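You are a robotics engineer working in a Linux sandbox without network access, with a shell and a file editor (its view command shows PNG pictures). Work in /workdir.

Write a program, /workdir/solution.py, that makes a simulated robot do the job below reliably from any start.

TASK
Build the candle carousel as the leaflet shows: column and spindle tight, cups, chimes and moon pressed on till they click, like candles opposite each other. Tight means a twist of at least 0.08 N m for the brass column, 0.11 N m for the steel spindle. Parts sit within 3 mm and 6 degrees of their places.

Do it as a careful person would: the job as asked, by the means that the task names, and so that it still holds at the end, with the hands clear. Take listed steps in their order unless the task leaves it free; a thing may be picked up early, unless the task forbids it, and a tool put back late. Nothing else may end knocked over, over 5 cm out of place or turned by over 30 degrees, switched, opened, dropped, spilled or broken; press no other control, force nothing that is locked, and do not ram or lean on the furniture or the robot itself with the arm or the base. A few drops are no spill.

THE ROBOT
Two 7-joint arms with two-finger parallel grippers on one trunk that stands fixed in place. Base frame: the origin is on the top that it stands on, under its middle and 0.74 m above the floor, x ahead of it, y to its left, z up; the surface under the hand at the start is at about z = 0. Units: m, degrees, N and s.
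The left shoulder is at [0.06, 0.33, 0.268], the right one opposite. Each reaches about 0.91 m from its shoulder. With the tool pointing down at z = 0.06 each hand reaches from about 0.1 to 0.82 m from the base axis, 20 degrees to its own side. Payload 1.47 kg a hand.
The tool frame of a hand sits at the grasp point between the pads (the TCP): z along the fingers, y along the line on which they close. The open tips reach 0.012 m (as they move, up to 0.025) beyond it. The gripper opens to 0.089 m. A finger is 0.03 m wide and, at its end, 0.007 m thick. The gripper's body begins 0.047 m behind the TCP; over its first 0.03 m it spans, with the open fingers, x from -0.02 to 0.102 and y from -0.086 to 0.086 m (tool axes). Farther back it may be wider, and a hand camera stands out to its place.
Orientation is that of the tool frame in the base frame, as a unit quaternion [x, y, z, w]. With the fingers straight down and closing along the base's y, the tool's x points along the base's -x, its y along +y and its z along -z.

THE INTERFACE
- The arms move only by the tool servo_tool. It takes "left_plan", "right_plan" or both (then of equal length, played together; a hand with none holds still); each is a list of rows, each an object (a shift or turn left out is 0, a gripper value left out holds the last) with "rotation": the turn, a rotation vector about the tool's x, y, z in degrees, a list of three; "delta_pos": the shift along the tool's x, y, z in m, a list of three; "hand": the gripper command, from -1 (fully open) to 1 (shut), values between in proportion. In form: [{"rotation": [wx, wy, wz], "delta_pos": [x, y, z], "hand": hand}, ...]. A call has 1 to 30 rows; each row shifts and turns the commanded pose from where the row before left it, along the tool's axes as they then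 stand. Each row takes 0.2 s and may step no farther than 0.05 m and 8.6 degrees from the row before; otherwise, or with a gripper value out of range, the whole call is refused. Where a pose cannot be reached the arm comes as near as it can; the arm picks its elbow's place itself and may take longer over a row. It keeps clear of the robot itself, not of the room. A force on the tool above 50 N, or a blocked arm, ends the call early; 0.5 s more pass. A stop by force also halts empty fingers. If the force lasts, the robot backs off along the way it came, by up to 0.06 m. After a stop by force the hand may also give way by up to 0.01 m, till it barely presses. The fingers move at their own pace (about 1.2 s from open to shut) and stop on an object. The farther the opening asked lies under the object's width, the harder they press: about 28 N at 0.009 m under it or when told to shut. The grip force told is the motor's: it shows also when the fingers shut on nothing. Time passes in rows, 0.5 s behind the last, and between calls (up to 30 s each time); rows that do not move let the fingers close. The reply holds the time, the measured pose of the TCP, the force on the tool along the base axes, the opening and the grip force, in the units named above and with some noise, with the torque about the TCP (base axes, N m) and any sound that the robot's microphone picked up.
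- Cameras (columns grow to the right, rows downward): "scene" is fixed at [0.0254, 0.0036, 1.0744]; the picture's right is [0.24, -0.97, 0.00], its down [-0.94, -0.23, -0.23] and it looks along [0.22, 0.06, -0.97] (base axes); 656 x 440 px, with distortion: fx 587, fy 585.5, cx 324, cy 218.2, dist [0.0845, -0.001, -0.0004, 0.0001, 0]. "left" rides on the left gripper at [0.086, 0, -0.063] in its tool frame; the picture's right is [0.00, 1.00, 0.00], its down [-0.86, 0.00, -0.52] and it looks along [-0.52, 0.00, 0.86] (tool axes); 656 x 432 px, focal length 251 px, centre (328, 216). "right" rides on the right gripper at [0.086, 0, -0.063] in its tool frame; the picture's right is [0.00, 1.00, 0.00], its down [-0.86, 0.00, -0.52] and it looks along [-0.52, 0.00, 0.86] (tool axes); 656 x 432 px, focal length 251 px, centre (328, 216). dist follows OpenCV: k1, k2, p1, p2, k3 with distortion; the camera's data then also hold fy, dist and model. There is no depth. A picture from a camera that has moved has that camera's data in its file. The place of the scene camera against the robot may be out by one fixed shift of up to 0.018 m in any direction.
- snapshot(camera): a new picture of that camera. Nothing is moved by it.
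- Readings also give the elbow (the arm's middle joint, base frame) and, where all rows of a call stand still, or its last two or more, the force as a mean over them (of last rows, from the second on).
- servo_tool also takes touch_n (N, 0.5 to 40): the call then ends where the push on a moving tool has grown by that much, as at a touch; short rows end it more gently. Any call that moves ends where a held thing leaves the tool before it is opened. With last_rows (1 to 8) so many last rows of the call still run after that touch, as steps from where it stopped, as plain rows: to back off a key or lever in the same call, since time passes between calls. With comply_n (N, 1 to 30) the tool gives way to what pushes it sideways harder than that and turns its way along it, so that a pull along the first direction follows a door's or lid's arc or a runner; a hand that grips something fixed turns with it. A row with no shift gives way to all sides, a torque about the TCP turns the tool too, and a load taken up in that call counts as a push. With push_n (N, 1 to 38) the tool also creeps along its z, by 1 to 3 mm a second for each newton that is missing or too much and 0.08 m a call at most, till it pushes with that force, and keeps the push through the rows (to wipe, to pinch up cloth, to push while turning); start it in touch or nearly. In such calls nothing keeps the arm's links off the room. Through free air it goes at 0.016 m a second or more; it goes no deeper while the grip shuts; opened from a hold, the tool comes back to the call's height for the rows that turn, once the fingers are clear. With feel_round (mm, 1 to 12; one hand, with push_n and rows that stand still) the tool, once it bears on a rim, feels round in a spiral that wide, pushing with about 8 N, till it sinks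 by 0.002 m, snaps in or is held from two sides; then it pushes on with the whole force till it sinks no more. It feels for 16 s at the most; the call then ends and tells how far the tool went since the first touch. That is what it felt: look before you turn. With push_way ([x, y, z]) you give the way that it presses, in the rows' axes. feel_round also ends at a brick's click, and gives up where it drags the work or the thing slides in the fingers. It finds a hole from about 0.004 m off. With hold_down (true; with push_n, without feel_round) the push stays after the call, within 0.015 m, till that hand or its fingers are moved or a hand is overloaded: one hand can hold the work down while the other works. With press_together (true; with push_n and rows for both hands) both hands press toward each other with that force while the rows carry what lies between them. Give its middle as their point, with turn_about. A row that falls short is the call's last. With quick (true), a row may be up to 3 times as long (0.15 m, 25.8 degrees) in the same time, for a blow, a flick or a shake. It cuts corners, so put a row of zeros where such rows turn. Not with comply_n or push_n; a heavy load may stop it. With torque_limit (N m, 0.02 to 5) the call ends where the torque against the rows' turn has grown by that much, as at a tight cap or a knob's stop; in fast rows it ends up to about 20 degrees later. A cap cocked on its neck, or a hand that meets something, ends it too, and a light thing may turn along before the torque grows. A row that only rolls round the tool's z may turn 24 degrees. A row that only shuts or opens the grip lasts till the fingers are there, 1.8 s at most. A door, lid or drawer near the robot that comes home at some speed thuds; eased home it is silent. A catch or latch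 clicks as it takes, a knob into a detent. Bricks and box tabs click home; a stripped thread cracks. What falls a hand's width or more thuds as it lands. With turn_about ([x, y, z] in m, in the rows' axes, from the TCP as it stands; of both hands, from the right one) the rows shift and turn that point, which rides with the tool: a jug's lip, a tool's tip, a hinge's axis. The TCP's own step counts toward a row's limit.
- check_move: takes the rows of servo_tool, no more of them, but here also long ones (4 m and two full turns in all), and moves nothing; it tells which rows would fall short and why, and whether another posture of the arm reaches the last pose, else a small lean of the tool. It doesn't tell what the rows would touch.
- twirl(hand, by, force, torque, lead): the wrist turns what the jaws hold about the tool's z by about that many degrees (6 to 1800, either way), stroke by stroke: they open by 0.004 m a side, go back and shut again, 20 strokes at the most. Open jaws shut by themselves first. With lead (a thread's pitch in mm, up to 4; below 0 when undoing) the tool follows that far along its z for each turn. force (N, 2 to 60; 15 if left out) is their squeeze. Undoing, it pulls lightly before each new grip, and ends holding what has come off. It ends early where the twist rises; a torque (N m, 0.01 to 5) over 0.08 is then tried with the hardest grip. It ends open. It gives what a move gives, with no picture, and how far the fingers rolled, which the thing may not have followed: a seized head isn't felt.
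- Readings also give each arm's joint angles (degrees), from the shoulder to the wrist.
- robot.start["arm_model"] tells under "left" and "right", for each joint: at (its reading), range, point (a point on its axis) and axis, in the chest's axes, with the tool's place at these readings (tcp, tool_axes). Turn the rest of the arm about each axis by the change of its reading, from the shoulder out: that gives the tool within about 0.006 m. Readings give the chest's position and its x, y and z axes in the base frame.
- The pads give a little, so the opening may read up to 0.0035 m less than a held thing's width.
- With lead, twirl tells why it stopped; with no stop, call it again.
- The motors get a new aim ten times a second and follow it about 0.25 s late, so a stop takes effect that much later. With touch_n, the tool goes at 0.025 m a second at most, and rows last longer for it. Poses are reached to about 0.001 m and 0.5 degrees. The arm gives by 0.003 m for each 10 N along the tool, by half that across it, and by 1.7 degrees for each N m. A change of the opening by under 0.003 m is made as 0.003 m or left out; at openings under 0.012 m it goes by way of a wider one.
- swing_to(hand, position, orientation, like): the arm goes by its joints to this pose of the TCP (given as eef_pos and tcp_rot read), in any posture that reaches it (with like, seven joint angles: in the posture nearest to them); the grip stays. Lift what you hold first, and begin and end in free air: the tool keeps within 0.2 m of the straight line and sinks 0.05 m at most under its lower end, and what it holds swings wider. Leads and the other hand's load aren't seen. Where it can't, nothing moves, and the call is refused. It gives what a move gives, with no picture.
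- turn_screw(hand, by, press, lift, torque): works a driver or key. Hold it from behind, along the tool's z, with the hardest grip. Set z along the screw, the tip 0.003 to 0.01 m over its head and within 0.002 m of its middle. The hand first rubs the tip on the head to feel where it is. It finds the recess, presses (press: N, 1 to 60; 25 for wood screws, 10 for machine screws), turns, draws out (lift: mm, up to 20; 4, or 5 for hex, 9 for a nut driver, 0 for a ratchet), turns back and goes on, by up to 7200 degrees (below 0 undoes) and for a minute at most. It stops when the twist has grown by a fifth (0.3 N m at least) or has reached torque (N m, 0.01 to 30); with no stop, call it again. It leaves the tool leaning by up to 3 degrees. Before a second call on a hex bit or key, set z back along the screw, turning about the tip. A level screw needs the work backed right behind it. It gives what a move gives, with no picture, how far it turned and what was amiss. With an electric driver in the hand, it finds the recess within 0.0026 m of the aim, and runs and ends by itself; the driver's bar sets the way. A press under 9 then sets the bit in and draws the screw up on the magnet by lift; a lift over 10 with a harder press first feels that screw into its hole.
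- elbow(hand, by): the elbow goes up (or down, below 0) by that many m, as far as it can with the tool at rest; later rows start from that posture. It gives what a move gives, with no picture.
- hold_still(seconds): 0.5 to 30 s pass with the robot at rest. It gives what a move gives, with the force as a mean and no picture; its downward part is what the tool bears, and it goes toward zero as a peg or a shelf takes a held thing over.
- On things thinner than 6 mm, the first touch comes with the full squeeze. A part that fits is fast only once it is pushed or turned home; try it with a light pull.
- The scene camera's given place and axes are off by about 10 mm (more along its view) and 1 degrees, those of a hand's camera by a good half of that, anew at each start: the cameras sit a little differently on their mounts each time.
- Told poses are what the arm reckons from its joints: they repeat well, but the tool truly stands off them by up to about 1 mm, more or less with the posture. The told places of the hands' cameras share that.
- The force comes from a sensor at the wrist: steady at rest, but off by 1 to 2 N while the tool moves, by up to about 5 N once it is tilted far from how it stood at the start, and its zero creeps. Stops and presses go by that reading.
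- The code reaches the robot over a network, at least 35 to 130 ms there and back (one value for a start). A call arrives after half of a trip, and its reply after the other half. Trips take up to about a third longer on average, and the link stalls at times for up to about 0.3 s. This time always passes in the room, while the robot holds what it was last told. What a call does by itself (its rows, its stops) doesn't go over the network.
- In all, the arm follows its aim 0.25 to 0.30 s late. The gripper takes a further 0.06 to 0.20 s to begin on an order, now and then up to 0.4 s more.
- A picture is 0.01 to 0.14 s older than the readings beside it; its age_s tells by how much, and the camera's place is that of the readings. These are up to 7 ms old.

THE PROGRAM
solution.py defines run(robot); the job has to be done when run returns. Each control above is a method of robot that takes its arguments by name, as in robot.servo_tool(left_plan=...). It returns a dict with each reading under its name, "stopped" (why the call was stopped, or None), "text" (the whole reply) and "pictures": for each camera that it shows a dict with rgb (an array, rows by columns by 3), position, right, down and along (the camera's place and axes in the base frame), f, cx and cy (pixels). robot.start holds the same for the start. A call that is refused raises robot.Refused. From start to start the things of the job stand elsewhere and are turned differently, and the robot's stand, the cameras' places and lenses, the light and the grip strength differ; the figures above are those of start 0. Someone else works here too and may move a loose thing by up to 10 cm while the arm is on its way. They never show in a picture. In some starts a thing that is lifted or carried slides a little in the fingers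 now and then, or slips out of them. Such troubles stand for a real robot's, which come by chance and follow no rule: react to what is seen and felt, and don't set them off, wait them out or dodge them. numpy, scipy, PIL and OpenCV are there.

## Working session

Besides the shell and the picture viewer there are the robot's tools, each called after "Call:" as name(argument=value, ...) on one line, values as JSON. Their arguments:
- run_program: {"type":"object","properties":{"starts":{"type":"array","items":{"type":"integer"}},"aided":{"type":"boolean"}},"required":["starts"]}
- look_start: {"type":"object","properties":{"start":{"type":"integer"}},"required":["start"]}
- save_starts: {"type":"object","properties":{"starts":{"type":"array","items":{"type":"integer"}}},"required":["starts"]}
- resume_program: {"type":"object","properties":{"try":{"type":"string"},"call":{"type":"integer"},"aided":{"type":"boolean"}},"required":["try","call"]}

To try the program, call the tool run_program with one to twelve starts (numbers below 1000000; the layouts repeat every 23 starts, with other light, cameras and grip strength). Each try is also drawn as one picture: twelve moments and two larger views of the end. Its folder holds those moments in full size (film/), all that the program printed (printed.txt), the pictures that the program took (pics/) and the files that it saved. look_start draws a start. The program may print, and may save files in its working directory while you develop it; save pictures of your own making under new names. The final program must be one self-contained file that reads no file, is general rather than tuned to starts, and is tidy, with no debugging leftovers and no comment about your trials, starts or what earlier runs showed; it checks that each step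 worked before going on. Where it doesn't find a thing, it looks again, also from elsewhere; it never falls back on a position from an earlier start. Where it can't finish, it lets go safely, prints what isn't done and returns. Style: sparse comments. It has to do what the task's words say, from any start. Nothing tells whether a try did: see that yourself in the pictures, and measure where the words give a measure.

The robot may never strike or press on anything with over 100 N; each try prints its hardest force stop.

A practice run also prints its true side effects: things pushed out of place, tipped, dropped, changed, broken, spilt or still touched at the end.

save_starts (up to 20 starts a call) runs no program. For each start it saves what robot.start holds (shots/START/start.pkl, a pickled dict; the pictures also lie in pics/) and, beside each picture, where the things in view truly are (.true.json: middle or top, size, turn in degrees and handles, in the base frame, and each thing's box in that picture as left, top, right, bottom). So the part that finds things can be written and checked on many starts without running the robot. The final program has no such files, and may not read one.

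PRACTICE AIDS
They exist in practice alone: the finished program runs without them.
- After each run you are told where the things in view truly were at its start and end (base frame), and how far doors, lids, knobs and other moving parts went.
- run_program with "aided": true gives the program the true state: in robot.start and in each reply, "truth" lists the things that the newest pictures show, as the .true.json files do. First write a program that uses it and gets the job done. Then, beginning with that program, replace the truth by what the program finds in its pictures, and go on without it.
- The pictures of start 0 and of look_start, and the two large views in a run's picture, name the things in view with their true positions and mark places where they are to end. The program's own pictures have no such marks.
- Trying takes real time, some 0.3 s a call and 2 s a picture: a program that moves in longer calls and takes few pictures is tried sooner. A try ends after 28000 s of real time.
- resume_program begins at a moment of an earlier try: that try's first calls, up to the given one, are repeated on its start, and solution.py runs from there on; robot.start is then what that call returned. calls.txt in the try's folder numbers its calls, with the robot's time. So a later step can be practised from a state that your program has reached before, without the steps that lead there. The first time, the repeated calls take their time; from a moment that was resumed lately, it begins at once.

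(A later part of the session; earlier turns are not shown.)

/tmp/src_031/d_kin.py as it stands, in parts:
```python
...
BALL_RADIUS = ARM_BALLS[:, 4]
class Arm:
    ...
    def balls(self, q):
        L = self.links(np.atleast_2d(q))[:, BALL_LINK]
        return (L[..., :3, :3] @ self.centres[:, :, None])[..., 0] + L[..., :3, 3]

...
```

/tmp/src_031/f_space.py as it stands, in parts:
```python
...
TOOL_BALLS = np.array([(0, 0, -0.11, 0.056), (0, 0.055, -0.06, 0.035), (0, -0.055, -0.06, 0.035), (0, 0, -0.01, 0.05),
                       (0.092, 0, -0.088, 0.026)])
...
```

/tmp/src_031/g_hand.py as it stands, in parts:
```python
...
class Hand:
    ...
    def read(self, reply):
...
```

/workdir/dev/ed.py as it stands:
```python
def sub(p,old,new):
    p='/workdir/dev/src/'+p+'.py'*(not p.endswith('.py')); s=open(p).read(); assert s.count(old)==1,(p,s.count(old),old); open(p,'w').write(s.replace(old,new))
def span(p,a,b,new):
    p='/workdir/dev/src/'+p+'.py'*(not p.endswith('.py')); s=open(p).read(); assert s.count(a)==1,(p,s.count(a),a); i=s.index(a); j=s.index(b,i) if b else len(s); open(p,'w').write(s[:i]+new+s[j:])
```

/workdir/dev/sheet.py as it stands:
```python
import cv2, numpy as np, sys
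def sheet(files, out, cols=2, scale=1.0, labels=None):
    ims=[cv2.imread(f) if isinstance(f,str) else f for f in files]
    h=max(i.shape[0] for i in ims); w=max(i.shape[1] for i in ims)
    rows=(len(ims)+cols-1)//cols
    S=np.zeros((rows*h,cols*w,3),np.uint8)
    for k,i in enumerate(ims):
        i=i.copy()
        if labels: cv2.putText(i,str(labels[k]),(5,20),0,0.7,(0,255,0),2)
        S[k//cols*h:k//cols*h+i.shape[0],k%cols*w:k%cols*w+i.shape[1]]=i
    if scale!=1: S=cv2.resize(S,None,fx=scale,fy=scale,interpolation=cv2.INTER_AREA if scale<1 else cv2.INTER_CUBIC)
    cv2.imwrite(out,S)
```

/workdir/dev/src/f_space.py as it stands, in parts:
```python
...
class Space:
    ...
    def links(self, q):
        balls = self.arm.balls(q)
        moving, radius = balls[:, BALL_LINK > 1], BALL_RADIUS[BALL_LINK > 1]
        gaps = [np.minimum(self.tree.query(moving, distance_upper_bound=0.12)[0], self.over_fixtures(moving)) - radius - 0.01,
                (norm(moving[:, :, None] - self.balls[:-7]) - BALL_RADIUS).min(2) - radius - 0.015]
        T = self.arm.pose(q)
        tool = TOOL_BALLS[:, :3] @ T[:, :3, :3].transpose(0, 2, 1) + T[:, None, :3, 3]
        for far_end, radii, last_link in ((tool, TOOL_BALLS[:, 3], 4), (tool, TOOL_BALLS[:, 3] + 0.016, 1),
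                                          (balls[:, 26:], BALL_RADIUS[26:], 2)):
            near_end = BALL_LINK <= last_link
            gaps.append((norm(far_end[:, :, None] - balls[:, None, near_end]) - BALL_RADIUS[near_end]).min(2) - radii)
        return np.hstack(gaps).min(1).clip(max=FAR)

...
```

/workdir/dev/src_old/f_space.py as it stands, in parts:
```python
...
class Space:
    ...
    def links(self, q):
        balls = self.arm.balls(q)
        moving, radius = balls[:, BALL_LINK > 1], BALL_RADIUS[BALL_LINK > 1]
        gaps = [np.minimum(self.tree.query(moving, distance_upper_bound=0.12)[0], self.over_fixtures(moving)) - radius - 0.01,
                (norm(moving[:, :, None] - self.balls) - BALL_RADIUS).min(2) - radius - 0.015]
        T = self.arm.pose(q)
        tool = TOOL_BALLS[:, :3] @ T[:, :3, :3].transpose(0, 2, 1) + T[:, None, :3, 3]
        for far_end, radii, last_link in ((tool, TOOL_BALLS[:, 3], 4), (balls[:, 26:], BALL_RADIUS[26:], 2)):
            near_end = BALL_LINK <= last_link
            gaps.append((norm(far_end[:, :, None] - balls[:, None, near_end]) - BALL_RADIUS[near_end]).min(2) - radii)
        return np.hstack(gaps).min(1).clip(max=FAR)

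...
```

```bash
cd /workdir && sed -n 420,620p dev/src/l_cell.py
```

```text
    def insert(self, hand, host, seat, offsets):
        """Lowers the part at each of the offsets until it is home, or on its thread; tells whether it is."""
        joint, goal = JOINTS[hand.held.kind], host.T @ seat @ inv(hand.grip)
        up, left = (host.T @ seat)[:3, 2], joint.clear * MM
        for offset in offsets:
            T = moved(goal, offset)
            hand.line(moved(T, (left + 0.003) * up), step=0.005, rest=2)
            hand.zero, self.clicked = hand.force, False
            if not hand.line(moved(T, -0.004 * up), step=0.0015, touch_n=4):
                break
            left = (hand.tool[:3, 3] - goal[:3, 3]) @ up
            if not joint.torque and (joint.click or MM < left < joint.mouth * MM):
                hand.shove(T, 10)
                left = (hand.tool[:3, 3] - goal[:3, 3]) @ up
            if left < joint.mouth * MM and joint.click:
                hand.shove(T, 40)
                if self.clicked or hand.tug():
                    return True
                raise Trouble(f"the {hand.held.kind} didn't click")
            if self.clicked or left < (joint.mouth if joint.torque else 1.8) * MM:
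                return True
            hand.move(0.003 * up, step=0.003)
        hand.line(self.hover(hand, host, seat), step=0.005)
        return False

    def bites(self, hand, axis):
        """Gives the part its first turn without letting go, and tries with a light pull whether its thread holds."""
        def spin(degrees, lead=0.0):
            turns = np.linspace(0, degrees, int(abs(degrees) / 8.4) + 2)[1:]
            hand.servo([shift(*axis, -lead * a / 360) @ turn(EZ, -a) @ shift(*-axis) @ hand.aim for a in turns])

        hand.other.park()
        hand.move(0.0008 * EZ, rest=2)
        back = hand.free_roll(-1)
        spin(back)
        hand.move(-0.0008 * EZ)
        stroke = hand.free_roll(1)
        spin(stroke, 0.0008)
        if hand.tug():
            return True
        hand.move(0.012 * EZ, step=0.005)
        spin(-stroke - back)
        return False

    def screw(self, hand, part, axis):
        """Turns the part home stroke by stroke, until the wrist feels well over the twist that is asked for."""
        grasp, needed, idle, greatest = hand.grasp, JOINTS[part.kind].torque, [], []
        self.flaws.append(f"the {part.kind} may not be tight")
        hand.line(moved(pointing(yaw_of(hand.T @ inv(DOWN))), (*axis, hand.tool[2, 3])), step=0.004)
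        for _ in range(24):
            hand.roll(hand.free_roll(-1), rest=2)
            idle.append(hand.moment[2])
            hand.jaws(0)
            if abs(hand.opening - grasp.width) > 0.003:
                hand.jaws(grasp.wide)
                break
            hand.roll(hand.free_roll(1) - 20, 0.0008, rest=2, torque_limit=0.09)
            twists = [hand.moment[2] - np.median(idle[-7:])]
            while len(twists) < 14 and max(twists) < FIRM and (len(twists) < 3 or max(twists[-3:]) > 0.045):
                hand.roll(3, rest=2)
                twists.append(hand.moment[2] - np.median(idle[-7:]))
            hand.jaws(grasp.wide)
            idle.append(hand.moment[2])
            if np.median(twists[-3:]) > 0.06:
                greatest.append(max(twists))
                if max(greatest) > FIRM or len(greatest) == 3:
                    break
        if max(greatest, default=0) > needed + 0.025:
            self.flaws.pop()

    def sits(self, part, views):
        """Whether the views show a part in its seat."""
        seen, host = Part(part.kind, part.T), Part(part.host.kind, part.host.T)
        others = self.solids(part, part.host)
        fit([(view, body) for view in views for body in (seen, host)],
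            {seen: seen.doubt(2.5, 3, 4), host: self.host_doubt(host), **view_doubts(views[1:], 1.2)}, others, (5, 3, 2, 1.5))
        miss = inv(part.seat) @ inv(host.T) @ seen.T
        merit = rating(views, seen, [*others, host])[0]
        if merit < 0.4 or norm(miss[:3, 3]) > 0.0025 or tilt_of(miss) > 6 or part.kind == "bar" and abs(yaw_of(miss)) > 4:
            return False
        part.T = part.host.T @ inv(host.T) @ seen.T
        self.keep_turn(part)
        self.settle()
        return True

    def align(self, hand):
        """Tries the part on a seat, watched by the other hand, until it is in; gives the host and the seat."""
        part, watcher, joint, eyes = hand.held, hand.other, JOINTS[hand.held.kind], []
        host, seat, high = self.bring(hand)
        grip = hand.grip
        for offsets in PECKS.reshape(-1, 2, 3):
            planned = self.hover(hand, host, seat)
            mouth = apply(host.T @ seat, lathe((0.006, joint.clear * MM), (0.006, joint.clear * MM + 0.012), n=6))
            unlike = [apply(hand.T, hand.camera[:3, 3]), *eyes[-1:]]
            watched = self.look(watcher, mouth, 0.17, -90 * watcher.side, (40, 25, 55, 70), unlike, [part, host])
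            hand.grip = grip = hand.grip if watched else grip
            views = [hand.snap()] + [watched] * bool(watched)
            eyes += [view.eye() for view in views[1:]]
            self.follow_slide(hand, views)
            if watched and host.kind == "hub":
                self.face(host, [watched])
            if self.measure(hand, views, host, [high]) < 0.3:
                raise Trouble(f"the {part.kind} isn't in the hand as it was")
            if not alike(planned, self.hover(hand, host, seat)):
                self.settle()
                host, seat, high = self.bring(hand)
            elif self.insert(hand, host, seat, [(0, 0, 0), *offsets]) and (not joint.torque or self.bites(hand, (host.T @ seat)[:2, 3])):
                return host, seat
        raise Trouble(f"the {part.kind} didn't go in")

    def place(self, hand):
        part, watcher, screwed = hand.held, hand.other, JOINTS[hand.held.kind].torque
        host, seat = self.align(hand)
        axis = (host.T @ seat)[:2, 3]
        hand.let_go()
        self.attach(part, host, seat)
        if screwed:
            self.screw(hand, part, axis)
        hand.move(0.02 * EZ, step=0.008)
        watched = watcher.snap()
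        watcher.park()
        hand.withdraw()
        if not self.sits(part, [hand.snap(), watched]):
            self.recheck(part)

    def recheck(self, part):
        """Takes a closer look at a part that should be in its seat; if it isn't, it counts as loose again."""
        views = self.look_round(part.skin(24), 0.19, 3, [part], (30, 10, 45))
        self.check_carousel(views)
        for hub in self.fitted("hub"):
            self.face(hub, views)
        if not self.sits(part, views):
            self.detach(part)
            raise Trouble(f"the {part.kind} isn't in its seat")

    def review(self):
        """Looks the whole carousel over."""
        views = self.look_round(self.base.middle() + 0.08 * EZ, 0.32, 3, self.carousel(), (20, 40, 0))
        if not self.check_carousel(views):
            self.find_carousel()
        for kind in ("bar", "hub"):
            self.face(*self.fitted(kind), views)
        if abs((yaw_of(self.fitted("bar")[0].seat) + 45) % 90 - 45) > 5.5:
            self.flaws.append("the bar isn't midway between the cups")
        for part in [part for part in self.parts if part.host]:
            merit, weight = rating(views, part, self.solids(), 2)
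            if merit < 0.35 and weight > 0.4:
                self.recheck(part)

    def recover(self):
        for hand in self.hands.values():
            if not hand.held:
                hand.park()
        for hand in self.hands.values():
            if hand.held:
                hand.withdraw()
                self.set_down(hand)
                hand.park()

    def advance(self):
        """Does the next step; tells whether there was none left."""
        if self.failures:
            self.recover()
        if not self.base:
            self.survey()
        elif self.failures:
            self.search()
        for kind in self.unfitted()[:1]:
            self.place(self.fetch(kind))
            return False
        self.review()
        return True

    def build(self):
        for _ in range(90):
            try:
                if self.advance():
                    return
                self.failures = 0
            except Trouble as trouble:
                print(f"Trouble: {trouble}.")
                self.failures += 1
                if self.failures > 12:
                    return


def run(robot):
    cell = Cell(robot)
    cell.build()
    try:
        cell.recover()
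    except Trouble as trouble:
        cell.flaws.append(f"the hands aren't clear, as {trouble}")
    undone = [f"a {kind} isn't fitted" for kind in cell.unfitted()] + cell.flaws
    print(f"Not done: {'; '.join(undone)}." if undone else "The carousel is built.")
```

```bash
cd /workdir && cat dev/src/k_plan.py dev/src/j_grasp.py
```

```text
# ---------------------------------------------------------------- choosing grasps, seats and viewpoints

PARKED = np.array([-4.0, -49, 4, 144, 3, 85, 148])


def picks(hand, part, grasps, usable, extra=lambda grasp: 0):
    """The usable grasps that the hand can take on the part as it lies: cost, grasp, way and length of the run-in."""
    cell, space, options = hand.cell, Space(hand, skip=[part]), []
    resting = moved(part.T, np.clip(-hovering(part.shape, part.T[None], cell.floor)[0], 0, 0.002) * EZ)
    for grasp in grasps:
        tool = resting @ grasp.T
        if tool[2, 2] < -0.35 and (spare := space.tool(tool, grasp.width)) > 0:
            if (spare := min(spare, space.tool(tool, grasp.wide))) > 0:
                cost = grasp.cost + 2 * (1 + tool[2, 2]) + cramped(spare) / 2 + extra(grasp) + cell.luck()
                options.append((cost + abs(wrapped(yaw_of(tool @ inv(hand.T)))) / 360, grasp, tool))
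    for cost, grasp, tool in (option for option in ranked(options) if usable(option[1])):
        hang = lowest(gripper_shape(round(grasp.width / MM)), tool) - lowest(part.shape, part.T)
        for run in (0.03, 0.1):
            start = tool @ shift(0, 0, -run)
            if space.sweep([tool, start], grasp.wide) > 0:
                poses = [start, tool, moved(tool, 0.06 * EZ)]
                if way := space.way(poses, grasp.wide, above=cell.level() + max(0, hang), margin=0.001):
                    back = [moved(T, 0.004 * EZ) for T in (tool, start, way.poses[0])]
                    brushes = space.sweep(back, grasp.width, Body(part.shape, inv(grasp.T)), -MM) < -MM
                    yield cost + way.cost + 4 * brushes, grasp, way, run
                    if not brushes:
                        break


def righting(part, grasp, grip):
    """The tool's attitude in which it can stand the part up, or so nearly that it settles upright; None if there is none."""
    full = frame((aligning(part.T[:3, 2], EZ) @ part.T @ inv(grip))[:3, :3])
    plumb = aligning(full[:3, 2], -EZ) @ full
    for T in [full, *steps(full, plumb, 1, 6)[:3]]:
        if T[2, 2] < -0.5 and lowest(shape_of(part.kind), T @ grip) < lowest(gripper_shape(round(grasp.wide / MM)), T) + 0.002:
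            return T
    return None


def drags(hand, part):
    """Where the shut fingertips can bear on the part, over its feet, to draw it into the open: cost and way."""
    cell, space, skin, shut = hand.cell, Space(hand, skip=[part]), part.skin(), gripper_shape(0)
    feet = skin[skin[:, 2] < skin[:, 2].min() + 0.0015, :2]
    support = cKDTree(cell.rng.dirichlet(np.full(len(feet), 2 / len(feet)), 600) @ feet)
    shifts = lathe((0.05, 0), (0.02, 0), n=16)
    shifts = [by for by in shifts if min(space.around(part.shape, moved(part.T, s * by + 0.004 * EZ), 0) for s in (0.2, 0.6, 1)) > 0]
    options = []
    for point, yaw, lean, aside in itertools.product(part.skin(60), range(0, 360, 15), (0, 20, 35, 48), (-0.004, 0.004)):
        attitude = pointing(yaw, lean)
        tool = moved(attitude, point - apply(attitude, (0.015 if lean else 2.5 * aside, aside, tip_of(0))))
        if shut.depth(apply(inv(tool), skin)).min() > -MM and (spare := space.tool(tool, 0)) > 0:
            cost = 300 * support.query(point[:2])[0] + 40 * point[2] + lean / 25 + cramped(spare) / 2
            options.append((cost + cell.luck(), tool))
    shifts.sort(key=lambda by: cell.luck() / 100 - cell.openness(skin + by, part).mean())
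    for cost, tool in ranked(options):
        for by, run in itertools.product(shifts[:5], (0, 0.1)):
            over = moved(tool, 0.008 * EZ)
            poses = [over @ shift(0, 0, -run), over, tool, moved(tool, by), moved(over, by), moved(over, by) @ shift(0, 0, -run)]
            if space.sweep([*poses, moved(poses[-1], 0.07 * EZ)], 0) > 0 and (way := space.way(poses, 0, margin=-MM)):
                yield cost + way.cost, way
                break


def seatings(hand, part, grasp, grip, other_q=None):
    """The seats on which the hand can set the part in this grip: cost, host, seat and way."""
    cell, joint = hand.cell, JOINTS[part.kind]
    space, others, options = Space(hand, [part], (), other_q), cell.solids(part), []
    weights = sum(vane.seat[:2, 0] for vane in cell.fitted("vane"))
    for (host, spot), yaw in itertools.product(cell.seats(part.kind), range(0, 360, joint.yaw)):
        seat = spot @ turn(EZ, yaw)
        tool = host.T @ seat @ inv(grip)
        spare = space.tool(tool, grasp.loose)
        if spare > -0.001 and (spare := min(spare, space.tool(tool, grasp.width))) > -0.001:
            eye = apply(tool, hand.camera[:3, 3]) + 0.02 * EZ
            mouth = apply(host.T @ seat, circle(0.007, joint.clear * MM + 0.003, n=8))
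            cost = cramped(spare) + 4 * hidden(eye, mouth, [o for o in others if o is not host]).mean()
            cost += abs(wrapped(yaw_of(tool @ inv(hand.T)))) / 720 + 2 * max(0, hand.side * tool[1, 2])
            options.append((cost + (norm(weights + seat[:2, 0]) if part.kind == "vane" else 0), host, seat, tool))
    for cost, host, seat, tool in ranked(options):
        hover = moved(tool, (joint.clear + 6) * MM * EZ)
        if way := space.way([hover, tool], grasp.loose, Body(shape_of(part.kind), grip), cell.top() + 0.008, -0.001):
            yield cost + way.cost, host, seat, way


def fitting_costs(hand, part):
    """A function that gives the cost of fitting the part from a hold, with the other hand parked; inf if it can't be."""
    costs = {}

    def cost(hold):
        if hold.family not in costs:
            costs[hold.family] = (cheapest(seatings(hand, part, hold, inv(hold.T), PARKED), 2) or [np.inf])[0]
        return costs[hold.family]

    return cost


def takeovers(kind, grasp, grip, fitting):
    """The holds that this grip leaves free for the other hand, with their costs."""
    shut, wide = (Body(gripper_shape(round(opening / MM)), inv(grip)) for opening in (grasp.width, grasp.wide))
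    for hold in holds_of(kind):
        spare = np.inf if fitting(hold) < np.inf else 0
        for back, fingers in ((0, shut), (0, wide), (0.02, shut), (0.05, shut)):
            if spare > 0.0025:
                spare = min(spare, clearance(Body(gripper_shape(round(hold.wide / MM)), hold.T @ shift(0, 0, -back)), fingers))
        if spare > 0.0025:
            yield hold.cost + cramped(spare) + fitting(hold), hold


def meetings(giver, part, grasp, grip, fitting):
    """Where the other hand can take the part over in a hold: cost, hold, the giver's pose and its way."""
    taker, load, space = giver.other, Body(shape_of(part.kind), grip), Space(giver, skip=[part])
    for cost, hold in ranked(takeovers(part.kind, grasp, grip, fitting))[:4]:
        mine, theirs = inv(grip)[:3, 2], hold.T[:3, 2]
        across = unit(theirs - mine) * giver.side
        up = unit(np.cross(across, np.cross(-mine - theirs + 1e-3 * hold.T[:3, 0], across)))
        level = frame(np.array([np.cross(across, up), across, up]))
        places = [(z / 0.1 + abs(y - 0.17 * giver.side) / 0.3 + (abs(yaw) + abs(pitch) + abs(roll)) / 70,
                   moved(turn(EZ, yaw) @ turn(EY, pitch) @ turn(EX, roll) @ level @ shift(*-hold.centre), (x, y, z)))
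                  for x in (0.3, 0.38) for y in (-0.2, 0, 0.2) for z in (0.14, 0.19, 0.26, 0.34)
                  for yaw in (0, -35, 35) for pitch in (0, -35, 35) for roll in (0, -20, 20)]
        tries = 0
        for extra, T in ranked(places):
            tool, start = T @ inv(grip), T @ hold.T @ shift(0, 0, -0.05)
            if tries > 25 or min(space.tool(tool, grasp.wide, load), space.tool(start, hold.wide)) < 0.015:
                continue
            tries += 1
            way = space.way([tool, tool @ shift(0, 0, -0.05)], grasp.wide, load)
            if way and apart(way.poses[0], tool)[0] < 0.03:
                posture = giver.arm.follow(way.postures[:1], way.poses[:2])[0, -1]
                theirs = Space(taker, [part], (), posture, grasp.width).way([start, T @ hold.T], hold.wide, margin=0.001)
                if theirs:
                    yield cost + extra + way.cost + theirs.cost, hold, tool, way._replace(postures=way.postures[:1])
                    tries += 8


def viewpoints(hand, points, distance, heading, leans, unlike, subjects):
    """Poses from which the hand's camera sees the points, from another side than the eyes in unlike; with their ways."""
    space, middle, options = Space(hand), points.mean(0), []
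    others = [*hand.cell.solids(*subjects), *hand.cell.room[1:], hand.other.gripper(),
              Body(Balls(hand.other.arm.balls(hand.other.q)[0], BALL_RADIUS))]
    for yaw, (number, lean) in itertools.product(range(0, 360, 20), enumerate(leans)):
        eye = apply(hand.facing(middle, distance, pointing(heading + yaw, lean)), hand.camera[:3, 3])
        cost = 5 * hidden(eye, points, others).mean() + abs(wrapped(yaw)) / 120 + 0.25 * number
        cost += sum(max(0, 55 - angle(eye - middle, other - middle)) / 12 for other in unlike)
        options += [(cost + 3 * (far - 1), hand.facing(middle, distance * far, pointing(heading + yaw, lean)))
                    for far in (1, 1.2, 1.5, 1.8)]
    for cost, T in ranked(options):
        if space.tool(T, hand.opening) > 0.018 and (way := space.way([T], hand.opening, margin=0.014)) and way.cost < 3.5:
            yield T, way


# ---------------------------------------------------------------- how parts are held and joined (sizes in mm)

# A part goes on its host at a level, at a radius and at one of the bearings, turned by any multiple of yaw.
# It first meets the host at the height clear over its seat, and has entered once it is lower than mouth.
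Joint = collections.namedtuple("Joint", "host level radius bearings yaw clear mouth click torque", defaults=(False, 0))
JOINTS = {
    "column": Joint("base", 14, 0, [0], 30, 10.6, 6.5, torque=0.08),
    "bar": Joint("column", 75, 0, [1.5], 90, 23.5, 10),  # Tightening the spindle drags it back by about that much.
    "spindle": Joint("column", 88.8, 0, [0], 30, 9.7, 7.6, torque=0.11),
    "chime": Joint("bar", 7.2, 41, [0, 180], 15, 11, 7, click=True),
    "cup": Joint("base", 14, 58, [45, 135, 225, 315], 15, 9.5, 6, click=True),
    "purple candle": Joint("cup", 13, 0, [0], 15, 14.5, 11),
    "white candle": Joint("cup", 13, 0, [0], 15, 14.5, 11),
    "hub": Joint("spindle", 55.4, 0, [0], 30, 17, 12.5),
    "vane": Joint("hub", 20.7, 18.8, [0, 72, 144, 216, 288], 360, 12.5, 10),
    "moon": Joint("hub", 21.7, 0, [0], 20, 11.6, 7, click=True),
}
HUB_PIVOT = np.array([0, 0, 0.0177])

# Where the fingers can close on a part: the middle, the axis (r for any radius), the width, and how far past
# the middle the tips may reach.
PINCHES = {
    "column": [((0, 0, z), "r", 17.7, (2, 5)) for z in (12, 28, 55)],
    "bar": [((0, 0, 6.7), "z", 13.5, (2, 6)), ((0, 0, 9), "y", 17.6, (0, 5)),
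            *(((x, 0, 3.4), axis, width, (0, 2.4)) for x in (-24, 24) for axis, width in (("y", 11.2), ("z", 6.7))),
            *(((x, 0, z), axis, width, (0, 2.4)) for x in (-41, 41)
              for z, axis, width in ((3.4, "y", 11.2), (13, "x", 4.8), (8.85, "z", 17.7)))],
    "spindle": [((0, 0, z), "r", 16.1, (2, 5)) for z in (8, 25)],
    "chime": [((0, 0, 22), "r", 12.3, (2, 4.5)), ((0, 0, 2), "r", 33.5, (1, 5))],
    "cup": [((0, 0, z), "r", width, (2, 4.5)) for z, width in ((21, 19.2), (5.5, 16.9), (12, 32))],
    "candle": [((0, 0, z), "r", 12.8, (2, 4.5)) for z in (20, 45, 75)],
    "hub": [((0, 0, 28), "r", 6, (2, 4.5)), ((0, 0, 5), "r", 51.8, (2, 6))],
    "vane": [*(((x, 0, 6.75), "blade", 1.4, (-8, -4, 1)) for x in (42, 56)), ((8, 0, 6.5), "z", 13, (0, 2)),
             ((0, 0, -8.5), "x", 5.6, (1, 4)), ((0, 0, -8.5), "y", 5.8, (1, 4)), ((5.2, 0, 11), "x", 15.8, (1.8,)),
             ((5, 0, 7), "y", 5.8, (1, 4))],
    "moon": [((0, 0, 7), "r", 13.7, (2, 4.5)), ((-7, 0, 33), "y", 3.5, (0, 6))],
}

# The grasps in which a part can be fitted: middle, axis and width, the tool's lean, offset and depth, and a cost.
HOLDS = {
    "column": [((0, 0, 62), "r", 17.7, 0, 0, 11, 0)],
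    "bar": [*(((0, 0, 7.5), "y", 17.6, lean, offset, depth, cost) for lean, offset, depth, cost in
              ((0, 0, 5.5, 0), (0, 9, 5.5, 0.3), (0, -9, 5.5, 0.3), (20, -4, 2, 0.6), (-20, 4, 2, 0.6))),
            *(((x, 0, 4), "y", 11.2, 0, 0, 2.8, 1) for x in (27, -27))],
    "spindle": [((0, 0, 29), "r", 16.1, 0, 0, 11, 0)],
    "chime": [((0, 0, 22), "r", 12.3, 0, 0, 5.6, 0)],
    "cup": [((0, 0, 21), "r", 19.2, 0, 5, 6.9, 0), ((0, 0, 21), "r", 19.2, 0, 9, 6.9, 0.7)],
    "candle": [((0, 0, 83), "r", 12.8, 0, 0, 11, 0)],
    "hub": [((0, 0, 28), "r", 6, 0, 0, 5.4, 0)],
    "vane": [((5, 0, 9), "y", 5.8, 30, -10.6, 4.4, 0), ((5, 0, 9), "y", 5.8, -27, 2.9, 1.2, 0),
             *(((5.2, 0, 11), "x", 15.8, -28, offset, 1.8, 2) for offset in (0, 9, -9))],
    "moon": [((-7, 0, 30), "y", 3.5, 0, 7, 13.4, 0)],
}
CLOSING = {"x": [turn(EZ, 90)], "y": [np.eye(4)], "z": [turn(EX, 90)], "blade": [turn(EX, 118)],
           "r": [turn(EZ, a) for a in range(0, 360, 15)]}


class Grasp:
    """The tool in a part's frame; grasps of one family differ only by a turn about the part's axis."""

    def __init__(self, centre, attitude, width, offset, depth, flip, cost, family=None):
        self.centre, self.width, self.cost, self.family = np.array(centre) * MM, width * MM, cost, family
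        self.wide, self.loose = max(self.width + 0.01, 0.014), max(self.width + 0.008, 0.0135)
        place = shift(offset * MM, 0, tip_of(self.width) - depth * MM)
        self.T = shift(*self.centre) @ attitude @ place @ np.diag([flip, flip, 1, 1]) @ DOWN

    def fits(self, shape):
        """Whether the fingers can come in and close without meeting the rest of the part."""
        local = apply(inv(self.T), shape.skin)
        shut, wide = gripper_shape(round(self.width / MM + 2)), gripper_shape(round(self.wide / MM))
        return shut.depth(local).min() > 0 and min(wide.depth(local + back * EZ).min() for back in (0, 0.02)) > MM

    def doubt(self, mm, degrees):
        """A held part can slide along the pads and turn between them, and hardly otherwise."""
        return doubt((mm, 0.25, mm), (0.7, degrees, 0.7), frame(self.T[:3, :3], self.centre))


@functools.cache
def holds_of(kind):
    return [Grasp(centre, closing @ turn(EY, lean), width, offset, depth, flip, cost, (number, flip))
            for number, (centre, axis, width, lean, offset, depth, cost) in enumerate(HOLDS[kind.split()[-1]])
            for closing in CLOSING[axis] for flip in (1, -1)]


def pinches_of(part):
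    """All grasps from above on the part as it lies."""
    up, grasps = part.T[2, :3], []
    level = np.degrees(np.arctan2(up[1], up[0]))
    for centre, axis, width, depths in PINCHES[part.kind.split()[-1]]:
        spins = range(0, 180, 30) if abs(up[2]) > 0.85 else (0, -20, 20)
        for closing in [turn(EZ, level + spin) for spin in spins] if axis == "r" else CLOSING[axis]:
            for attitude in (closing @ turn(EY, lean) for lean in range(0, 360, 15)):
                if up @ attitude[:3, 2] > 0.55:
                    grasps += [Grasp(centre, attitude, width, offset, depth, flip, abs(offset) / 40 + (max(depths) - depth) / 10)
                               for offset in (-11, 0, 11) for depth in depths for flip in (1, -1)]
    return grasps


def clearance(a, b):
    """The room between two bodies."""
    return min(one.shape.depth(apply(inv(one.T), two.skin())).min() for one, two in ((a, b), (b, a)))


def cramped(spare, enough=0.005):
    return 2 * max(0, 1 - spare / enough)


def cheapest(options, tries):
    """The cheapest of the first few options, each of which begins with its cost."""
    return min(itertools.islice(options, tries), key=lambda option: option[0], default=None)


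def ranked(options):
    return sorted(options, key=lambda option: option[0])
```

```bash
cd /workdir && cat dev/src/g_hand.py dev/src/c_parts.py; cat dev/ev.py
```

```text
# ---------------------------------------------------------------- the hands

CAMERA_TURN = Rotation.from_euler("zy", [90, -31.15], degrees=True).as_matrix()
CAMERA_PLACE = {"left": (0.0862, 0, -0.0639), "right": (0.0862, 0, -0.0617)}
WIDE = 0.0887


class Trouble(Exception):
    """A step that didn't work."""


class Hand:
    """T is the tool as the joints tell it, aim as it is commanded; sag leads from T to where it truly hangs."""

    def __init__(self, cell, name, model):
        self.cell, self.name, self.side = cell, name, 1 if name == "left" else -1
        self.arm = Arm(model, shift(*cell.robot.start["chest position"]))
        self.camera, self.mount = frame(CAMERA_TURN, CAMERA_PLACE[name]), Pose()
        self.held = self.grip = self.grasp = self.aim = None
        self.trail, self.shunned = [], []
        self.sag, self.zero, self.ceiling, self.backing = np.eye(4), np.zeros(3), 0.0, 0.0

    @property
    def other(self):
        return self.cell.hands[OTHER[self.name]]

    @property
    def tool(self):
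        return self.T @ self.sag

    def read(self, reply):
        def reading(what):
            return np.array(reply[f"{self.name}_{what}"])

        self.q, self.opening = reading("joint angles"), float(reading("opening"))
        self.T = frame(Rotation.from_quat(reading("tcp_rot")).as_matrix(), reading("eef_pos"))
        self.moment = reading("moment")
        self.force = np.array(reply.get(f"{self.name}_mean force", reading("contact_force")))
        if self.aim is None or apart(self.aim, self.T)[0] > 0.005 + 0.0008 * norm(self.force):
            self.aim = self.T
        if self.held:
            self.held.T = self.tool @ self.grip

    def gripper(self):
        return Body(gripper_shape(round(self.opening / MM)), self.tool)

    def load(self):
        return self.held and Body(self.held.shape, self.grip)

    def row_to(self, T):
        """One row, as finely as the arm takes it."""
        step = untwist(inv(self.aim) @ T)
        by, about = step[:3].round(4), np.degrees(step[3:]).round(1)
        self.aim = self.aim @ twist(np.r_[by, np.radians(about)])
        return {"delta_pos": by.tolist(), "rotation": about.tolist()}

    def servo(self, poses, rest=0, **options):
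        """Commands the poses one after the other; tells whether a limit among the options ended that."""
        poses = poses + [None] * rest
        for i in range(0, len(poses), 30):
            start = self.aim
            rows = [{} if T is None else self.row_to(T) for T in poses[i:i + 30]]
            end = self.aim
            reply = self.cell.call("servo_tool", **{f"{self.name}_plan": rows}, **options)
            stopped = reply["stopped"]
            if "out of reach" in reply["text"] and not stopped and apart(end, self.T)[0] > 0.003:
                self.aim = self.T
                self.shunned.append(self.q)
                raise Trouble(f"the {self.name} hand fell short of its aim")
            if stopped and "row's line" in stopped:
                run, gone = end[:3, 3] - start[:3, 3], self.T[:3, 3] - start[:3, 3]
                self.aim = between(start, end, gone @ run / (run @ run + 1e-12))
            elif stopped:
                self.aim = self.T
            if stopped and "asked" not in stopped:
                raise Trouble(f"the {self.name} hand was stopped: {stopped}")
            if stopped:
                return True
        return False

    def line(self, target, step=0.04, **options):
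        return self.servo(steps(self.aim, target @ inv(self.sag), step, 8), **options)

    def move(self, by, **options):
        return self.line(moved(self.aim @ self.sag, by), **options)

    def roll(self, degrees, lead=0.0, **options):
        turns = np.linspace(0, degrees, int(abs(degrees) / 23.8) + 2)[1:]
        return self.servo([self.aim @ turn(EZ, a) @ shift(0, 0, lead * a / 360) for a in turns], **options)

    def free_roll(self, way):
        """How far the tool can roll in one of the two ways."""
        rising = way * self.arm.axes[6] @ self.arm.tool[:3, 2] > 0
        room = (self.arm.high[6] - self.q[6] if rising else self.q[6] - self.arm.low[6]) - 25
        space = Space(self, skip=[p for p in self.cell.parts if norm(p.T[:2, 3] - self.T[:2, 3]) < 0.01])
        blocked = [a - 15 for a in np.arange(15, room + 15, 15) if space.tool(self.T @ turn(EZ, way * a), self.opening) < 0]
        return way * max(0, min([room, *blocked]))

    def jaws(self, opening):
        if abs(opening - self.opening) > 0.002 or not opening:
            command = float(np.clip(1 - 2 * opening / WIDE, -1, 1))
            self.cell.call("servo_tool", **{f"{self.name}_plan": [{"hand": command}]})

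    def close_on(self, part, grasp):
        self.zero = self.force
        self.jaws(0)
        if not -0.003 < self.opening - grasp.width < 0.002:
            width = self.opening
            self.cell.misses.append(Part(part.kind, part.T, part.shape))
            self.jaws(max(grasp.wide, width + 0.008))
            raise Trouble(f"the fingers closed to {width / MM:.0f} mm, not on the {part.kind}")
        grip = inv(self.tool) @ part.T
        self.grip = shift(y=-apply(grip, grasp.centre)[1]) @ grip
        self.held, self.grasp, part.shape = part, grasp, shape_of(part.kind)

    def let_go(self):
        self.held = None
        self.jaws(self.grasp.loose)

    def lift(self, height, pivot=None):
        """Lifts the part gently. One that stands in a hole is first set upright about the pivot, and rocked if it binds."""
        start, tilts = self.tool, [np.eye(4)] * 2
        if pivot is not None:
            rocks = [turn(EX, 0)] + [turn(axis, a) for axis in (EX, EY) for a in (2, -2)]
            tilts = [shift(*pivot) @ rock @ aligning(self.held.T[:3, 2], EZ) @ shift(*-pivot) for rock in rocks]
        for tilt in tilts:
            if max(apart(tilt @ start, self.tool) / np.array([MM, 0.8])) > 1:
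                self.line(tilt @ start, step=0.003, rest=2)
            if not self.move(height * EZ, step=0.002, rest=2, touch_n=4.5) and self.force[2] > self.zero[2] - 3.5:
                return
        self.line(start, rest=2)
        kind = self.held.kind
        self.let_go()
        raise Trouble(f"the {kind} is caught")

    def shove(self, goal, most):
        """Presses down in small steps, giving way sideways, until it clicks, is past the goal or has that force."""
        for _ in range(24):
            force, miss = self.force - self.zero, goal[:3, 3] - self.tool[:3, 3]
            if self.cell.clicked or force[2] > most or miss[2] > (0.005 if most > 20 else -0.0004):
                break
            aside = 0.14 * MM * force + 0.5 * (miss - miss.clip(-0.5 * MM, 0.5 * MM))
            self.move((*aside[:2], -0.0018 if most > 20 else -0.0012), rest=2)
        self.line(moved(self.tool, 0.0003 * EZ), step=0.005, rest=2)

    def tug(self):
        """Tells by a light pull whether the held part is fast."""
        start = self.tool[2, 3]
        for _ in range(12):
            self.move(MM * EZ, rest=2)
            if (pull := self.zero[2] - self.force[2]) > 2.5:
                self.move(-0.3 * MM * pull * EZ)
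                return True
            if self.tool[2, 3] > start + 0.0035:
                break
        return False

    def swing(self, q):
        self.aim, self.sag = self.arm.pose(q)[0], np.eye(4)
        try:
            reply = self.cell.call("swing_to", hand=self.name, position=self.aim[:3, 3].tolist(), like=q.tolist(),
                                   orientation=Rotation.from_matrix(self.aim[:3, :3]).as_quat().tolist())
        except self.cell.robot.Refused:
            self.aim = self.T
            return False
        if reply["stopped"]:
            self.aim = self.T
            raise Trouble(f"the {self.name} hand was stopped: {reply['stopped']}")
        return True

    def glide(self, goal):
        """Joint-wise straight to the goal, in as many swings as keep the tool near its chords."""
        path = self.arm.pose(np.linspace(self.q, goal, 13))[:, :3, 3]
        bulge = norm(np.cross(path - path[0], unit(path[-1] - path[0] + 1e-6))).max()
        sag = min(path[0, 2], path[-1, 2]) - path[:, 2].min()
        if bulge < 0.16 and sag < 0.035 and self.swing(goal):
            return np.abs(goal - self.q).max() < 20
        middle = (self.q + goal) / 2
        return np.abs(goal - self.q).max() > 12 and self.glide(middle) and self.glide(goal)

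    def withdraw(self):
        """Backs out of where the fingers are and rises to the height from which the hand came down."""
        backing, self.backing = self.backing, 0.0
        if backing:
            self.move(-backing * self.T[:3, 2], step=0.015)
        if self.ceiling > self.T[2, 3] + 0.003:
            self.move((self.ceiling - self.T[2, 3]) * EZ, step=0.025 if self.held else 0.035)
        self.ceiling = 0.0

    def travel(self, way, effort=300):
        """Goes to the top of the way, above all loose things; tells whether it got there."""
        self.withdraw()
        space = Space(self, extra=[slab((-300, 900), (-900, 900), (0, self.cell.level() / MM - 12))])
        for goals in (way.postures[:3], way.postures[3:6], way.postures[:3]):
            route = len(goals) and space.route(goals, self.opening, self.load(), effort)
            if route:
                self.trail = [self.q, *route]
                arrived = all(self.glide(q) for q in route)
                distance, turned = apart(way.poses[0], self.T)
                if arrived or distance < 0.004 and turned < 2 and len(space.tracks(self.q[None], way.poses)[0]):
                    self.ceiling = way.poses[0][2, 3]
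                    return True
        return False

    def follow(self, way):
        if not (way and self.travel(way)):
            raise Trouble(f"the {self.name} hand found no free way")

    def park(self, busy=None):
        """Goes aside; farther, where it can, if the other hand is to be busy at a point on this side."""
        self.withdraw()
        spots = [(0.3, 0.32, 0.3), (0.2, 0.68, 0.3), (0.52, 0.33, 0.44), (0.24, 0.33, 0.6)]
        if farther := busy is not None and busy[1] * self.side > 0.1:
            spots = [spots[2], spots[3]] if busy[0] < 0.3 else [spots[1], spots[3]]
        places = [moved(pointing(-yaw * self.side, 60 * (z > 0.5)), (x, y * self.side, z))
                  for x, y, z in spots for yaw in (30, -30, 90, 0)]
        if any(apart(T, self.T)[0] < 0.01 for T in places):
            return
        space = Space(self)
        ways = filter(None, (space.way([T], self.opening, self.load()) for T in places))
        if not any(self.travel(way) for way in itertools.islice(ways, 4)) and not farther:
            raise Trouble(f"the {self.name} hand found no way aside")

    def facing(self, point, distance, attitude):
        """The tool's pose in which the camera sees the point clear of the fingers."""
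        camera = attitude @ self.camera
        return moved(attitude, point - distance * camera[:3, :3] @ unit((0, -0.24, 1)) - camera[:3, 3])

    def snap(self):
        view = View(self.cell.call("snapshot", camera=self.name)["pictures"][self.name], self.mount)
        self.sag = inv(self.T) @ view.told @ inv(self.camera)
        place = shift(0, self.opening / 2, tip_of(self.opening))
        view.fingers = [Body(shape_of("finger"), self.tool @ turn(EZ, a) @ place) for a in (0, 180)]
        view.gripper = Body(gripper_shape(round(self.opening / MM), camera=False), self.tool)
        view.screens = [self.other.gripper()]
        view.screens += [Body(Balls(h.arm.balls(h.q)[0], BALL_RADIUS)) for h in (self, self.other)]
        if self.held:
            self.held.T = self.tool @ self.grip
        return view

    def calibrate(self, view):
        """Finds where the camera sits on the hand from the dark outline of the fingers."""
        lines = []
        for finger in view.fingers:
            index, trust = view.contour(finger, most=140)
            lines.append(view.lines(finger, index[(trust == 1) & (finger.shape.at[index, 2] > -0.025)]))
        local, _, normal = map(np.vstack, zip(*lines))
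        guesses = np.array(list(itertools.product(np.arange(-0.022, 0.023, 0.002), repeat=3)))
        uv, light = view.pixels(local - guesses[:, None]), np.log(view.rgb.mean(2) + 8)
        contrast = np.clip(view.sample(uv + 4 * normal, light) - view.sample(uv - 4 * normal, light), 0, 0.7)
        self.mount.T = self.mount.T @ shift(*guesses[contrast.mean(1).argmax()])
        fit([(view, finger) for finger in view.fingers], {self.mount: doubt(6, 0.7)}, reaches=(6, 4, 3, 2, 1.5))


# ---------------------------------------------------------------- the parts and the gripper (sizes in mm)

def base_plan():
    pins = [rod(2.6, 13, 22.6, x=58 * np.cos(a), y=58 * np.sin(a), n=12) for a in np.radians([45, 135, 225, 315])]
    rings = [(circle(r, 14, n=64), EZ, tone) for r, tone in ((72.3, 1), (70, -1), (19.8, 1), (17.5, -1))]
    return [lathe((77.8, 2.5), (77.8, 9.6), (72.5, 14), n=96), rod(2.9, 13, 24.6, n=12), *pins], rings, 0, 2


def bar_plan():
    pins = [rod(2.4, 6, 17.7, x=x, n=10) for x in (-41, 41)]
    holes = [(circle(4, 13.5, n=16), EZ, 0), (circle(4, 0, n=16), -EZ, 0)]
    return [block((-48.3, 48.3), (-5.6, 5.6), (0, 6.7)), rod(8.8, 0, 13.5), *pins], holes


def hub_plan():
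    turns = [turn(EZ, 72 * k) for k in range(5)]
    sockets = [apply(T, block((12.9, 24.7), (-5.9, 5.9), (5, 19.2))) for T in turns]
    mouths = [(apply(T, square(3.15, 19.2, 18.8)), EZ, -1) for T in turns]
    return [rod(25.9, 3.6, 6.6, n=48), rod(9.1, 0, 21.7), rod(2.5, 20, 33.3, n=12), *sockets], mouths


def vane_plan():
    outline = ((12.5, 5.2), (54.3, 15.5), (60.6, 14.8), (65.9, 10.3), (71, 3.2))
    blade = [(x, side * half, z) for x, half in outline for side in (-1, 1) for z in (-0.6, 0.6)]
    return [block((-2.7, 2.7), (-2.9, 2.9), (-13.8, 1)), block((-2.7, 13.1), (-2.9, 2.9), (0, 13)),
            apply(shift(0, 0, 6.75) @ turn(EX, 28), blade)], ()


def moon_plan():
    outer, inner = np.radians(np.linspace(52, 310, 13)), np.radians(np.linspace(76.5, 285.5, 13))
    outer = np.c_[2.2 + 13.8 * np.cos(outer), 30.9 + 13.8 * np.sin(outer)]
    inner = np.c_[8.1 + 11.1 * np.cos(inner), 31 + 11.1 * np.sin(inner)]
    crescent = [[(x, y, z) for x, z in (*outer[k:k + 2], *inner[k:k + 2]) for y in (-1.73, 1.73)] for k in range(12)]
    return [rod(6.83, 0, 15.6), *crescent], [bore()]


def bore(r=3.0):
    return circle(r, 0, n=12), -EZ, -1


def plan_of(name):
    """The convex pieces, the marks, the tone and the sample spacing."""
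    return {
        "base": base_plan, "bar": bar_plan, "hub": hub_plan, "vane": vane_plan, "moon": moon_plan,
        "column": lambda: ([rod(8.85, 0, 74.5), rod(3.85, 74, 87.5, n=16), lathe((2.7, 86), (2.7, 97.5), (1.7, 98.5), n=16)],
                           [bore()]),
        "spindle": lambda: ([lathe((7.85, 0), (7.95, 39), (2.9, 51)), lathe((1.9, 50), (1.9, 69.8), (0.9, 71.7), n=12)],
                            [bore()]),
        "chime": lambda: ([lathe((16.75, 0), (16.75, 1), (15.85, 5), (12.8, 10.5), (6.8, 15.4), n=32), rod(5.9, 14, 27.7)],
                          [bore(), (circle(6, 0), -EZ, 1)]),
        "cup": lambda: ([rod(8.45, 0, 12), rod(16, 11.4, 13, n=32), rod(9.8, 12, 27.5)],
                        [bore(), (circle(7.2, 27.5, n=24), EZ, 0)]),
        "candle": lambda: ([lathe((6.4, 0), (6.4, 93.7), (2.3, 99.3))], (), 0, 1.6),
        "board": lambda: ([block((-145, 145), (-120, 120), (17.5, 18))], (), 1, 5),
        "leaflet": lambda: ([np.vstack([block((x, x + 1), (-210.5, 210.5), (z,)) for x, z in ((0, 0.5), (146, 258))])],
                            (), 1, 7),
        "finger": lambda: ([np.vstack([block((-15.1, 15.1), (0.15, 7), (-37, -1.3)), block((-13.9, 13.9), (0.15, 7), (-0.1,))]),
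                            block((-7.4, 7.4), (6, 13.7), (-37, -10.5))], (), -1),
    }[name]()


@functools.cache
def shape_of(kind, above=-99):
    """The shape of a thing, or what shows of it above a level when it stands in a hole."""
    pieces, *rest = plan_of(kind.split()[-1])
    return Shape([np.maximum(piece, (-999, -999, above)) for piece in pieces], *rest)


# Each kind of part: what it may look like, how many there are, and its level at the top of a board's hole.
KINDS = {"hub": ("brass", 1, None), "cup": ("brass", 4, None), "column": ("brass", 1, 10), "moon": ("brass", 1, None),
         "chime": ("copper", 2, None), "purple candle": ("purple", 2, 14), "bar": ("black", 1, None),
         "vane": ("pale", 5, -1.5), "white candle": ("pale", 2, 14), "spindle": ("dull pale", 1, 10)}


def knuckle_angle(opening):
    return np.arccos((opening / 2 - 0.009) / 0.055) - np.arctan2(42.04, 35.46)


def tip_of(opening):
    """How far the finger tips reach beyond the TCP."""
    a = knuckle_angle(opening)
    return 0.012 + 0.03546 * np.sin(a) + 0.04204 * (np.cos(a) - 1)


@functools.cache
def gripper_shape(millimetres, camera=True):
    """Two pads, two backings, then the links, the body, the camera and the wrist."""
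    h, tip = millimetres / 2, tip_of(millimetres * MM) / MM
    knee = apply(turn(EX, np.degrees(knuckle_angle(millimetres * MM))), (0, 45, 18))[1:] + (35, -91)

    def link(half, r, *joints):
        return np.vstack([circle(r, x, y, z, n=8)[:, [2, 0, 1]] for y, z in joints for x in (-half, half)])

    finger = [block((-15.2, 15.2), (h, h + 7), (tip - 40, tip)), block((-7.5, 7.5), (h + 6, h + 14), (tip - 42, tip - 10)),
              link(15, 8, (20, -76), (h + 11, tip - 46)), link(9, 9, (h + 11, tip - 46), (h + 26, tip - 61)),
              link(9, 9, (35, -91), knee, (h + 26, tip - 61))]
    body = [np.vstack([block((-22, 28), (-44, 44), (-47,)), block((-24, 30), (-53, 53), (-70,)),
                       lathe((38, -100), (38, -150), n=12), block((-24, 24), (-53, 53), (-120,))]),
            block((-58, -30), (-18, 18), (-128, -83)), block((76, 108), (-16, 16), (-104, -68)),
            np.vstack([block((30,), (-14, 14), (-132, -112)), block((95,), (-14, 14), (-108, -88))]),
            rod(40, -280, -150, n=8)]
    return Solid([p * (1, side, 1) for p in finger for side in (1, -1)] + body[:5 if camera else 2])
exec(open('/workdir/dev/lib.py').read())
exec(open('/workdir/dev/ex/pk.py').read())
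def out(ims,cols=4): sheet(ims,'/workdir/dev/v/a.png',cols=cols)
_load=load
def load(pat,robot=None):
    c,a,k=_load(pat,robot)
    cell=c if isinstance(c,Scene) else c.cell
    if not hasattr(cell,'back'): cell.back=back_wall(cell.leaflet.T[0,3]+0.185)
    cell.__dict__.setdefault('misses',[]); Body.carrier=None
    for h in cell.hands.values(): h.__dict__.setdefault('shunned',[])
    return c,a,k
```

```bash
cd /workdir && python3 - <<'E'
exec(open('/workdir/dev/ed.py').read())
sub('f_space',"""        for far_end, radii, last_link in ((tool, TOOL_BALLS[:, 3], 4), (tool, TOOL_BALLS[:, 3] + 0.016, 1),
                                          (balls[:, 26:], BALL_RADIUS[26:], 2)):""","""        for far_end, radii, last_link in ((tool, TOOL_BALLS[:, 3], 4), (balls[:, 26:], BALL_RADIUS[26:], 2)):""")
E
cat dev/lib.py | head -40; cat dev/mock.sh; cat dev/ex/pk.py; ls dev dev/ex
```

```text
import glob,pickle,sys,time,json
for _f in sorted(glob.glob('/workdir/dev/src/*.py')): exec(compile(open(_f).read(),_f,'exec'))
sys.path.insert(0,'/workdir/dev')
from sheet import sheet
np.set_printoptions(precision=2,suppress=True,linewidth=200)
def draw(view,bodies,centre=None,half=60,scale=4,others=(),gamma=1.0,rot=True):
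    c=view.project(apply(bodies[0].T,bodies[0].shape.middle)) if centre is None else np.array(centre,float)
    half=np.broadcast_to(half,2)
    o=np.round(c-half); M=np.array([[scale,0,-o[0]*scale],[0,scale,-o[1]*scale]],float)
    im=cv2.warpAffine(view.rgb[:,:,::-1].copy(),M,(int(2*half[0]*scale),int(2*half[1]*scale)),flags=cv2.INTER_CUBIC)
    im=(255*np.clip(im/255,0,1)**gamma).astype(np.uint8)
    for b in bodies:
        idx,outer=view.contour(b,list(others)+list(bodies),500)
        if len(idx)==0: continue
        _,uv,n=view.lines(b,idx)
        for p,k in zip((uv-o)*scale,outer>0.5):
            if scale>2: cv2.circle(im,(int(p[0]*8),int(p[1]*8)),8,(255,0,0) if k else (0,160,0),-1,cv2.LINE_AA,3)
            elif 0<=p[0]<im.shape[1]-1 and 0<=p[1]<im.shape[0]-1: im[int(p[1]+.5),int(p[0]+.5)]=(255,0,0) if k else (0,200,0)
    return cv2.rotate(im,cv2.ROTATE_180) if rot else im
export OMP_NUM_THREADS=1; cd /workdir; (timeout 540 python3 -u dev/mock.py "${1:-[0,1,2,3,4,6,7]}" > /tmp/a.txt 2>&1 & timeout 540 python3 -u dev/mock.py "${2:-[10,13,14,16,17,19,20,22]}" > /tmp/b.txt 2>&1; wait); cat /tmp/a.txt /tmp/b.txt | grep -v '^GAVE' | uniq -c | sed -e 's/chi\/r chi\/r cup\/l cup\/l cup\/l cup\/l pur\/l pur\/l whi\/l whi\/l/../; s/survey\[9, 8\] col\/l roll... //; s/spi\/l roll... //' | cut -c1-260
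import pickle,io,os,time,traceback,glob
_G=globals(); _KEYS={}
def _keyed(name):
    f=_G[name]
    def g(*a,**k):
        r=f(*a,**k); _KEYS[id(r)]=(name,a,k); return r
    _G[name]=g
_keyed('shape_of'); _keyed('gripper_shape')
class _P(pickle.Pickler):
    def persistent_id(s,o):
        if isinstance(o,type) and _G.get(o.__name__) is o and o.__module__==Cell.__module__: return ('class',o.__name__)
        if id(o) in _KEYS and isinstance(o,Solid): return ('call',)+_KEYS[id(o)]
        if type(o).__name__=='Rec': return ('robot',)
        if isinstance(o,np.ndarray) and o.ndim==3 and o.shape[0]>400 and id(o) in _FILES: return ('rgb',_FILES[id(o)])
_FILES={}
class _U(pickle.Unpickler):
    robot=None; cache={}
    def persistent_load(s,p):
        if p[0]=='class': return _G[p[1]]
        if p[0]=='call': return _G[p[1]](*p[2],**p[3])
        if p[0]=='robot': return s.robot
        if p[0]=='rgb':
            a=cv2.GaussianBlur(cv2.imread(p[1])[:,:,::-1].astype(np.float32),(0,0),0.6); _FILES[id(a)]=p[1]; return a
def dump(o,f):
    with open(f,'wb') as h: _P(h,4).dump(o)
def load(pat,robot=None):
    u=_U(open(sorted(glob.glob(pat if pat[0]=='/' else '/workdir/runs/'+pat))[0],'rb')); u.robot=robot; return u.load()
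def pr(T): return '[%.1f %.1f %.1f] y%.1f t%.1f'%(*(T[:3,3]*1000),yaw_of(T),tilt_of(T))
def dv(A,B): return '[%.1f %.1f %.1f | %.1f %.1f %.1f]'%tuple(untwist(inv(A)@B)*np.r_[[1000]*3,[57.3]*3])
def overlay(view,bodies,others=(),centre=None,half=70,scale=3):
    c=view.project(bodies[0].middle()) if centre is None else np.array(centre,float)
    o=np.round(np.clip(c,0,view.size)-half); M=np.array([[scale,0,-o[0]*scale],[0,scale,-o[1]*scale]],float)
    im=cv2.warpAffine(view.rgb[:,:,::-1].copy(),M,(int(2*half*scale),)*2,flags=cv2.INTER_CUBIC)
    im=(255*np.clip(im/255,0,1)**0.8).astype(np.uint8)
    for b in bodies:
        idx,outer=view.contour(b,list(others)+list(bodies),200)
        if len(idx)==0: continue
        _,uv,n=view.lines(b,idx)
        for p,k in zip((uv-o)*scale,outer>0.5): cv2.circle(im,(int(p[0]*8),int(p[1]*8)),7,(255,0,0) if k else (0,160,0),-1,cv2.LINE_AA,3)
    return cv2.rotate(im,cv2.ROTATE_180)
dev:
ba0.py
ba1.py
ba2.py
build.py
data.py
det.sh
diag.py
dims.py
ed.py
ev.py
ex
exlib.py
ins.py
lib.py
mdbg.py
mock.py
mock.sh
off.py
p0.pkl
sheet.py
show.py
src
src_old
sv.py
t1.py
t2.py
t3.py
t_arm.py
t_c.py
t_close.py
t_col.py
t_det.py
t_drop.py
t_fix.py
t_kin.py
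t_m.py
t_meas.py
t_p.py
t_r.py
t_w.py
v
vdet.py
vdet2.py

dev/ex:
dbg.py
e1.py
e2.py
h.py
pk.py
```

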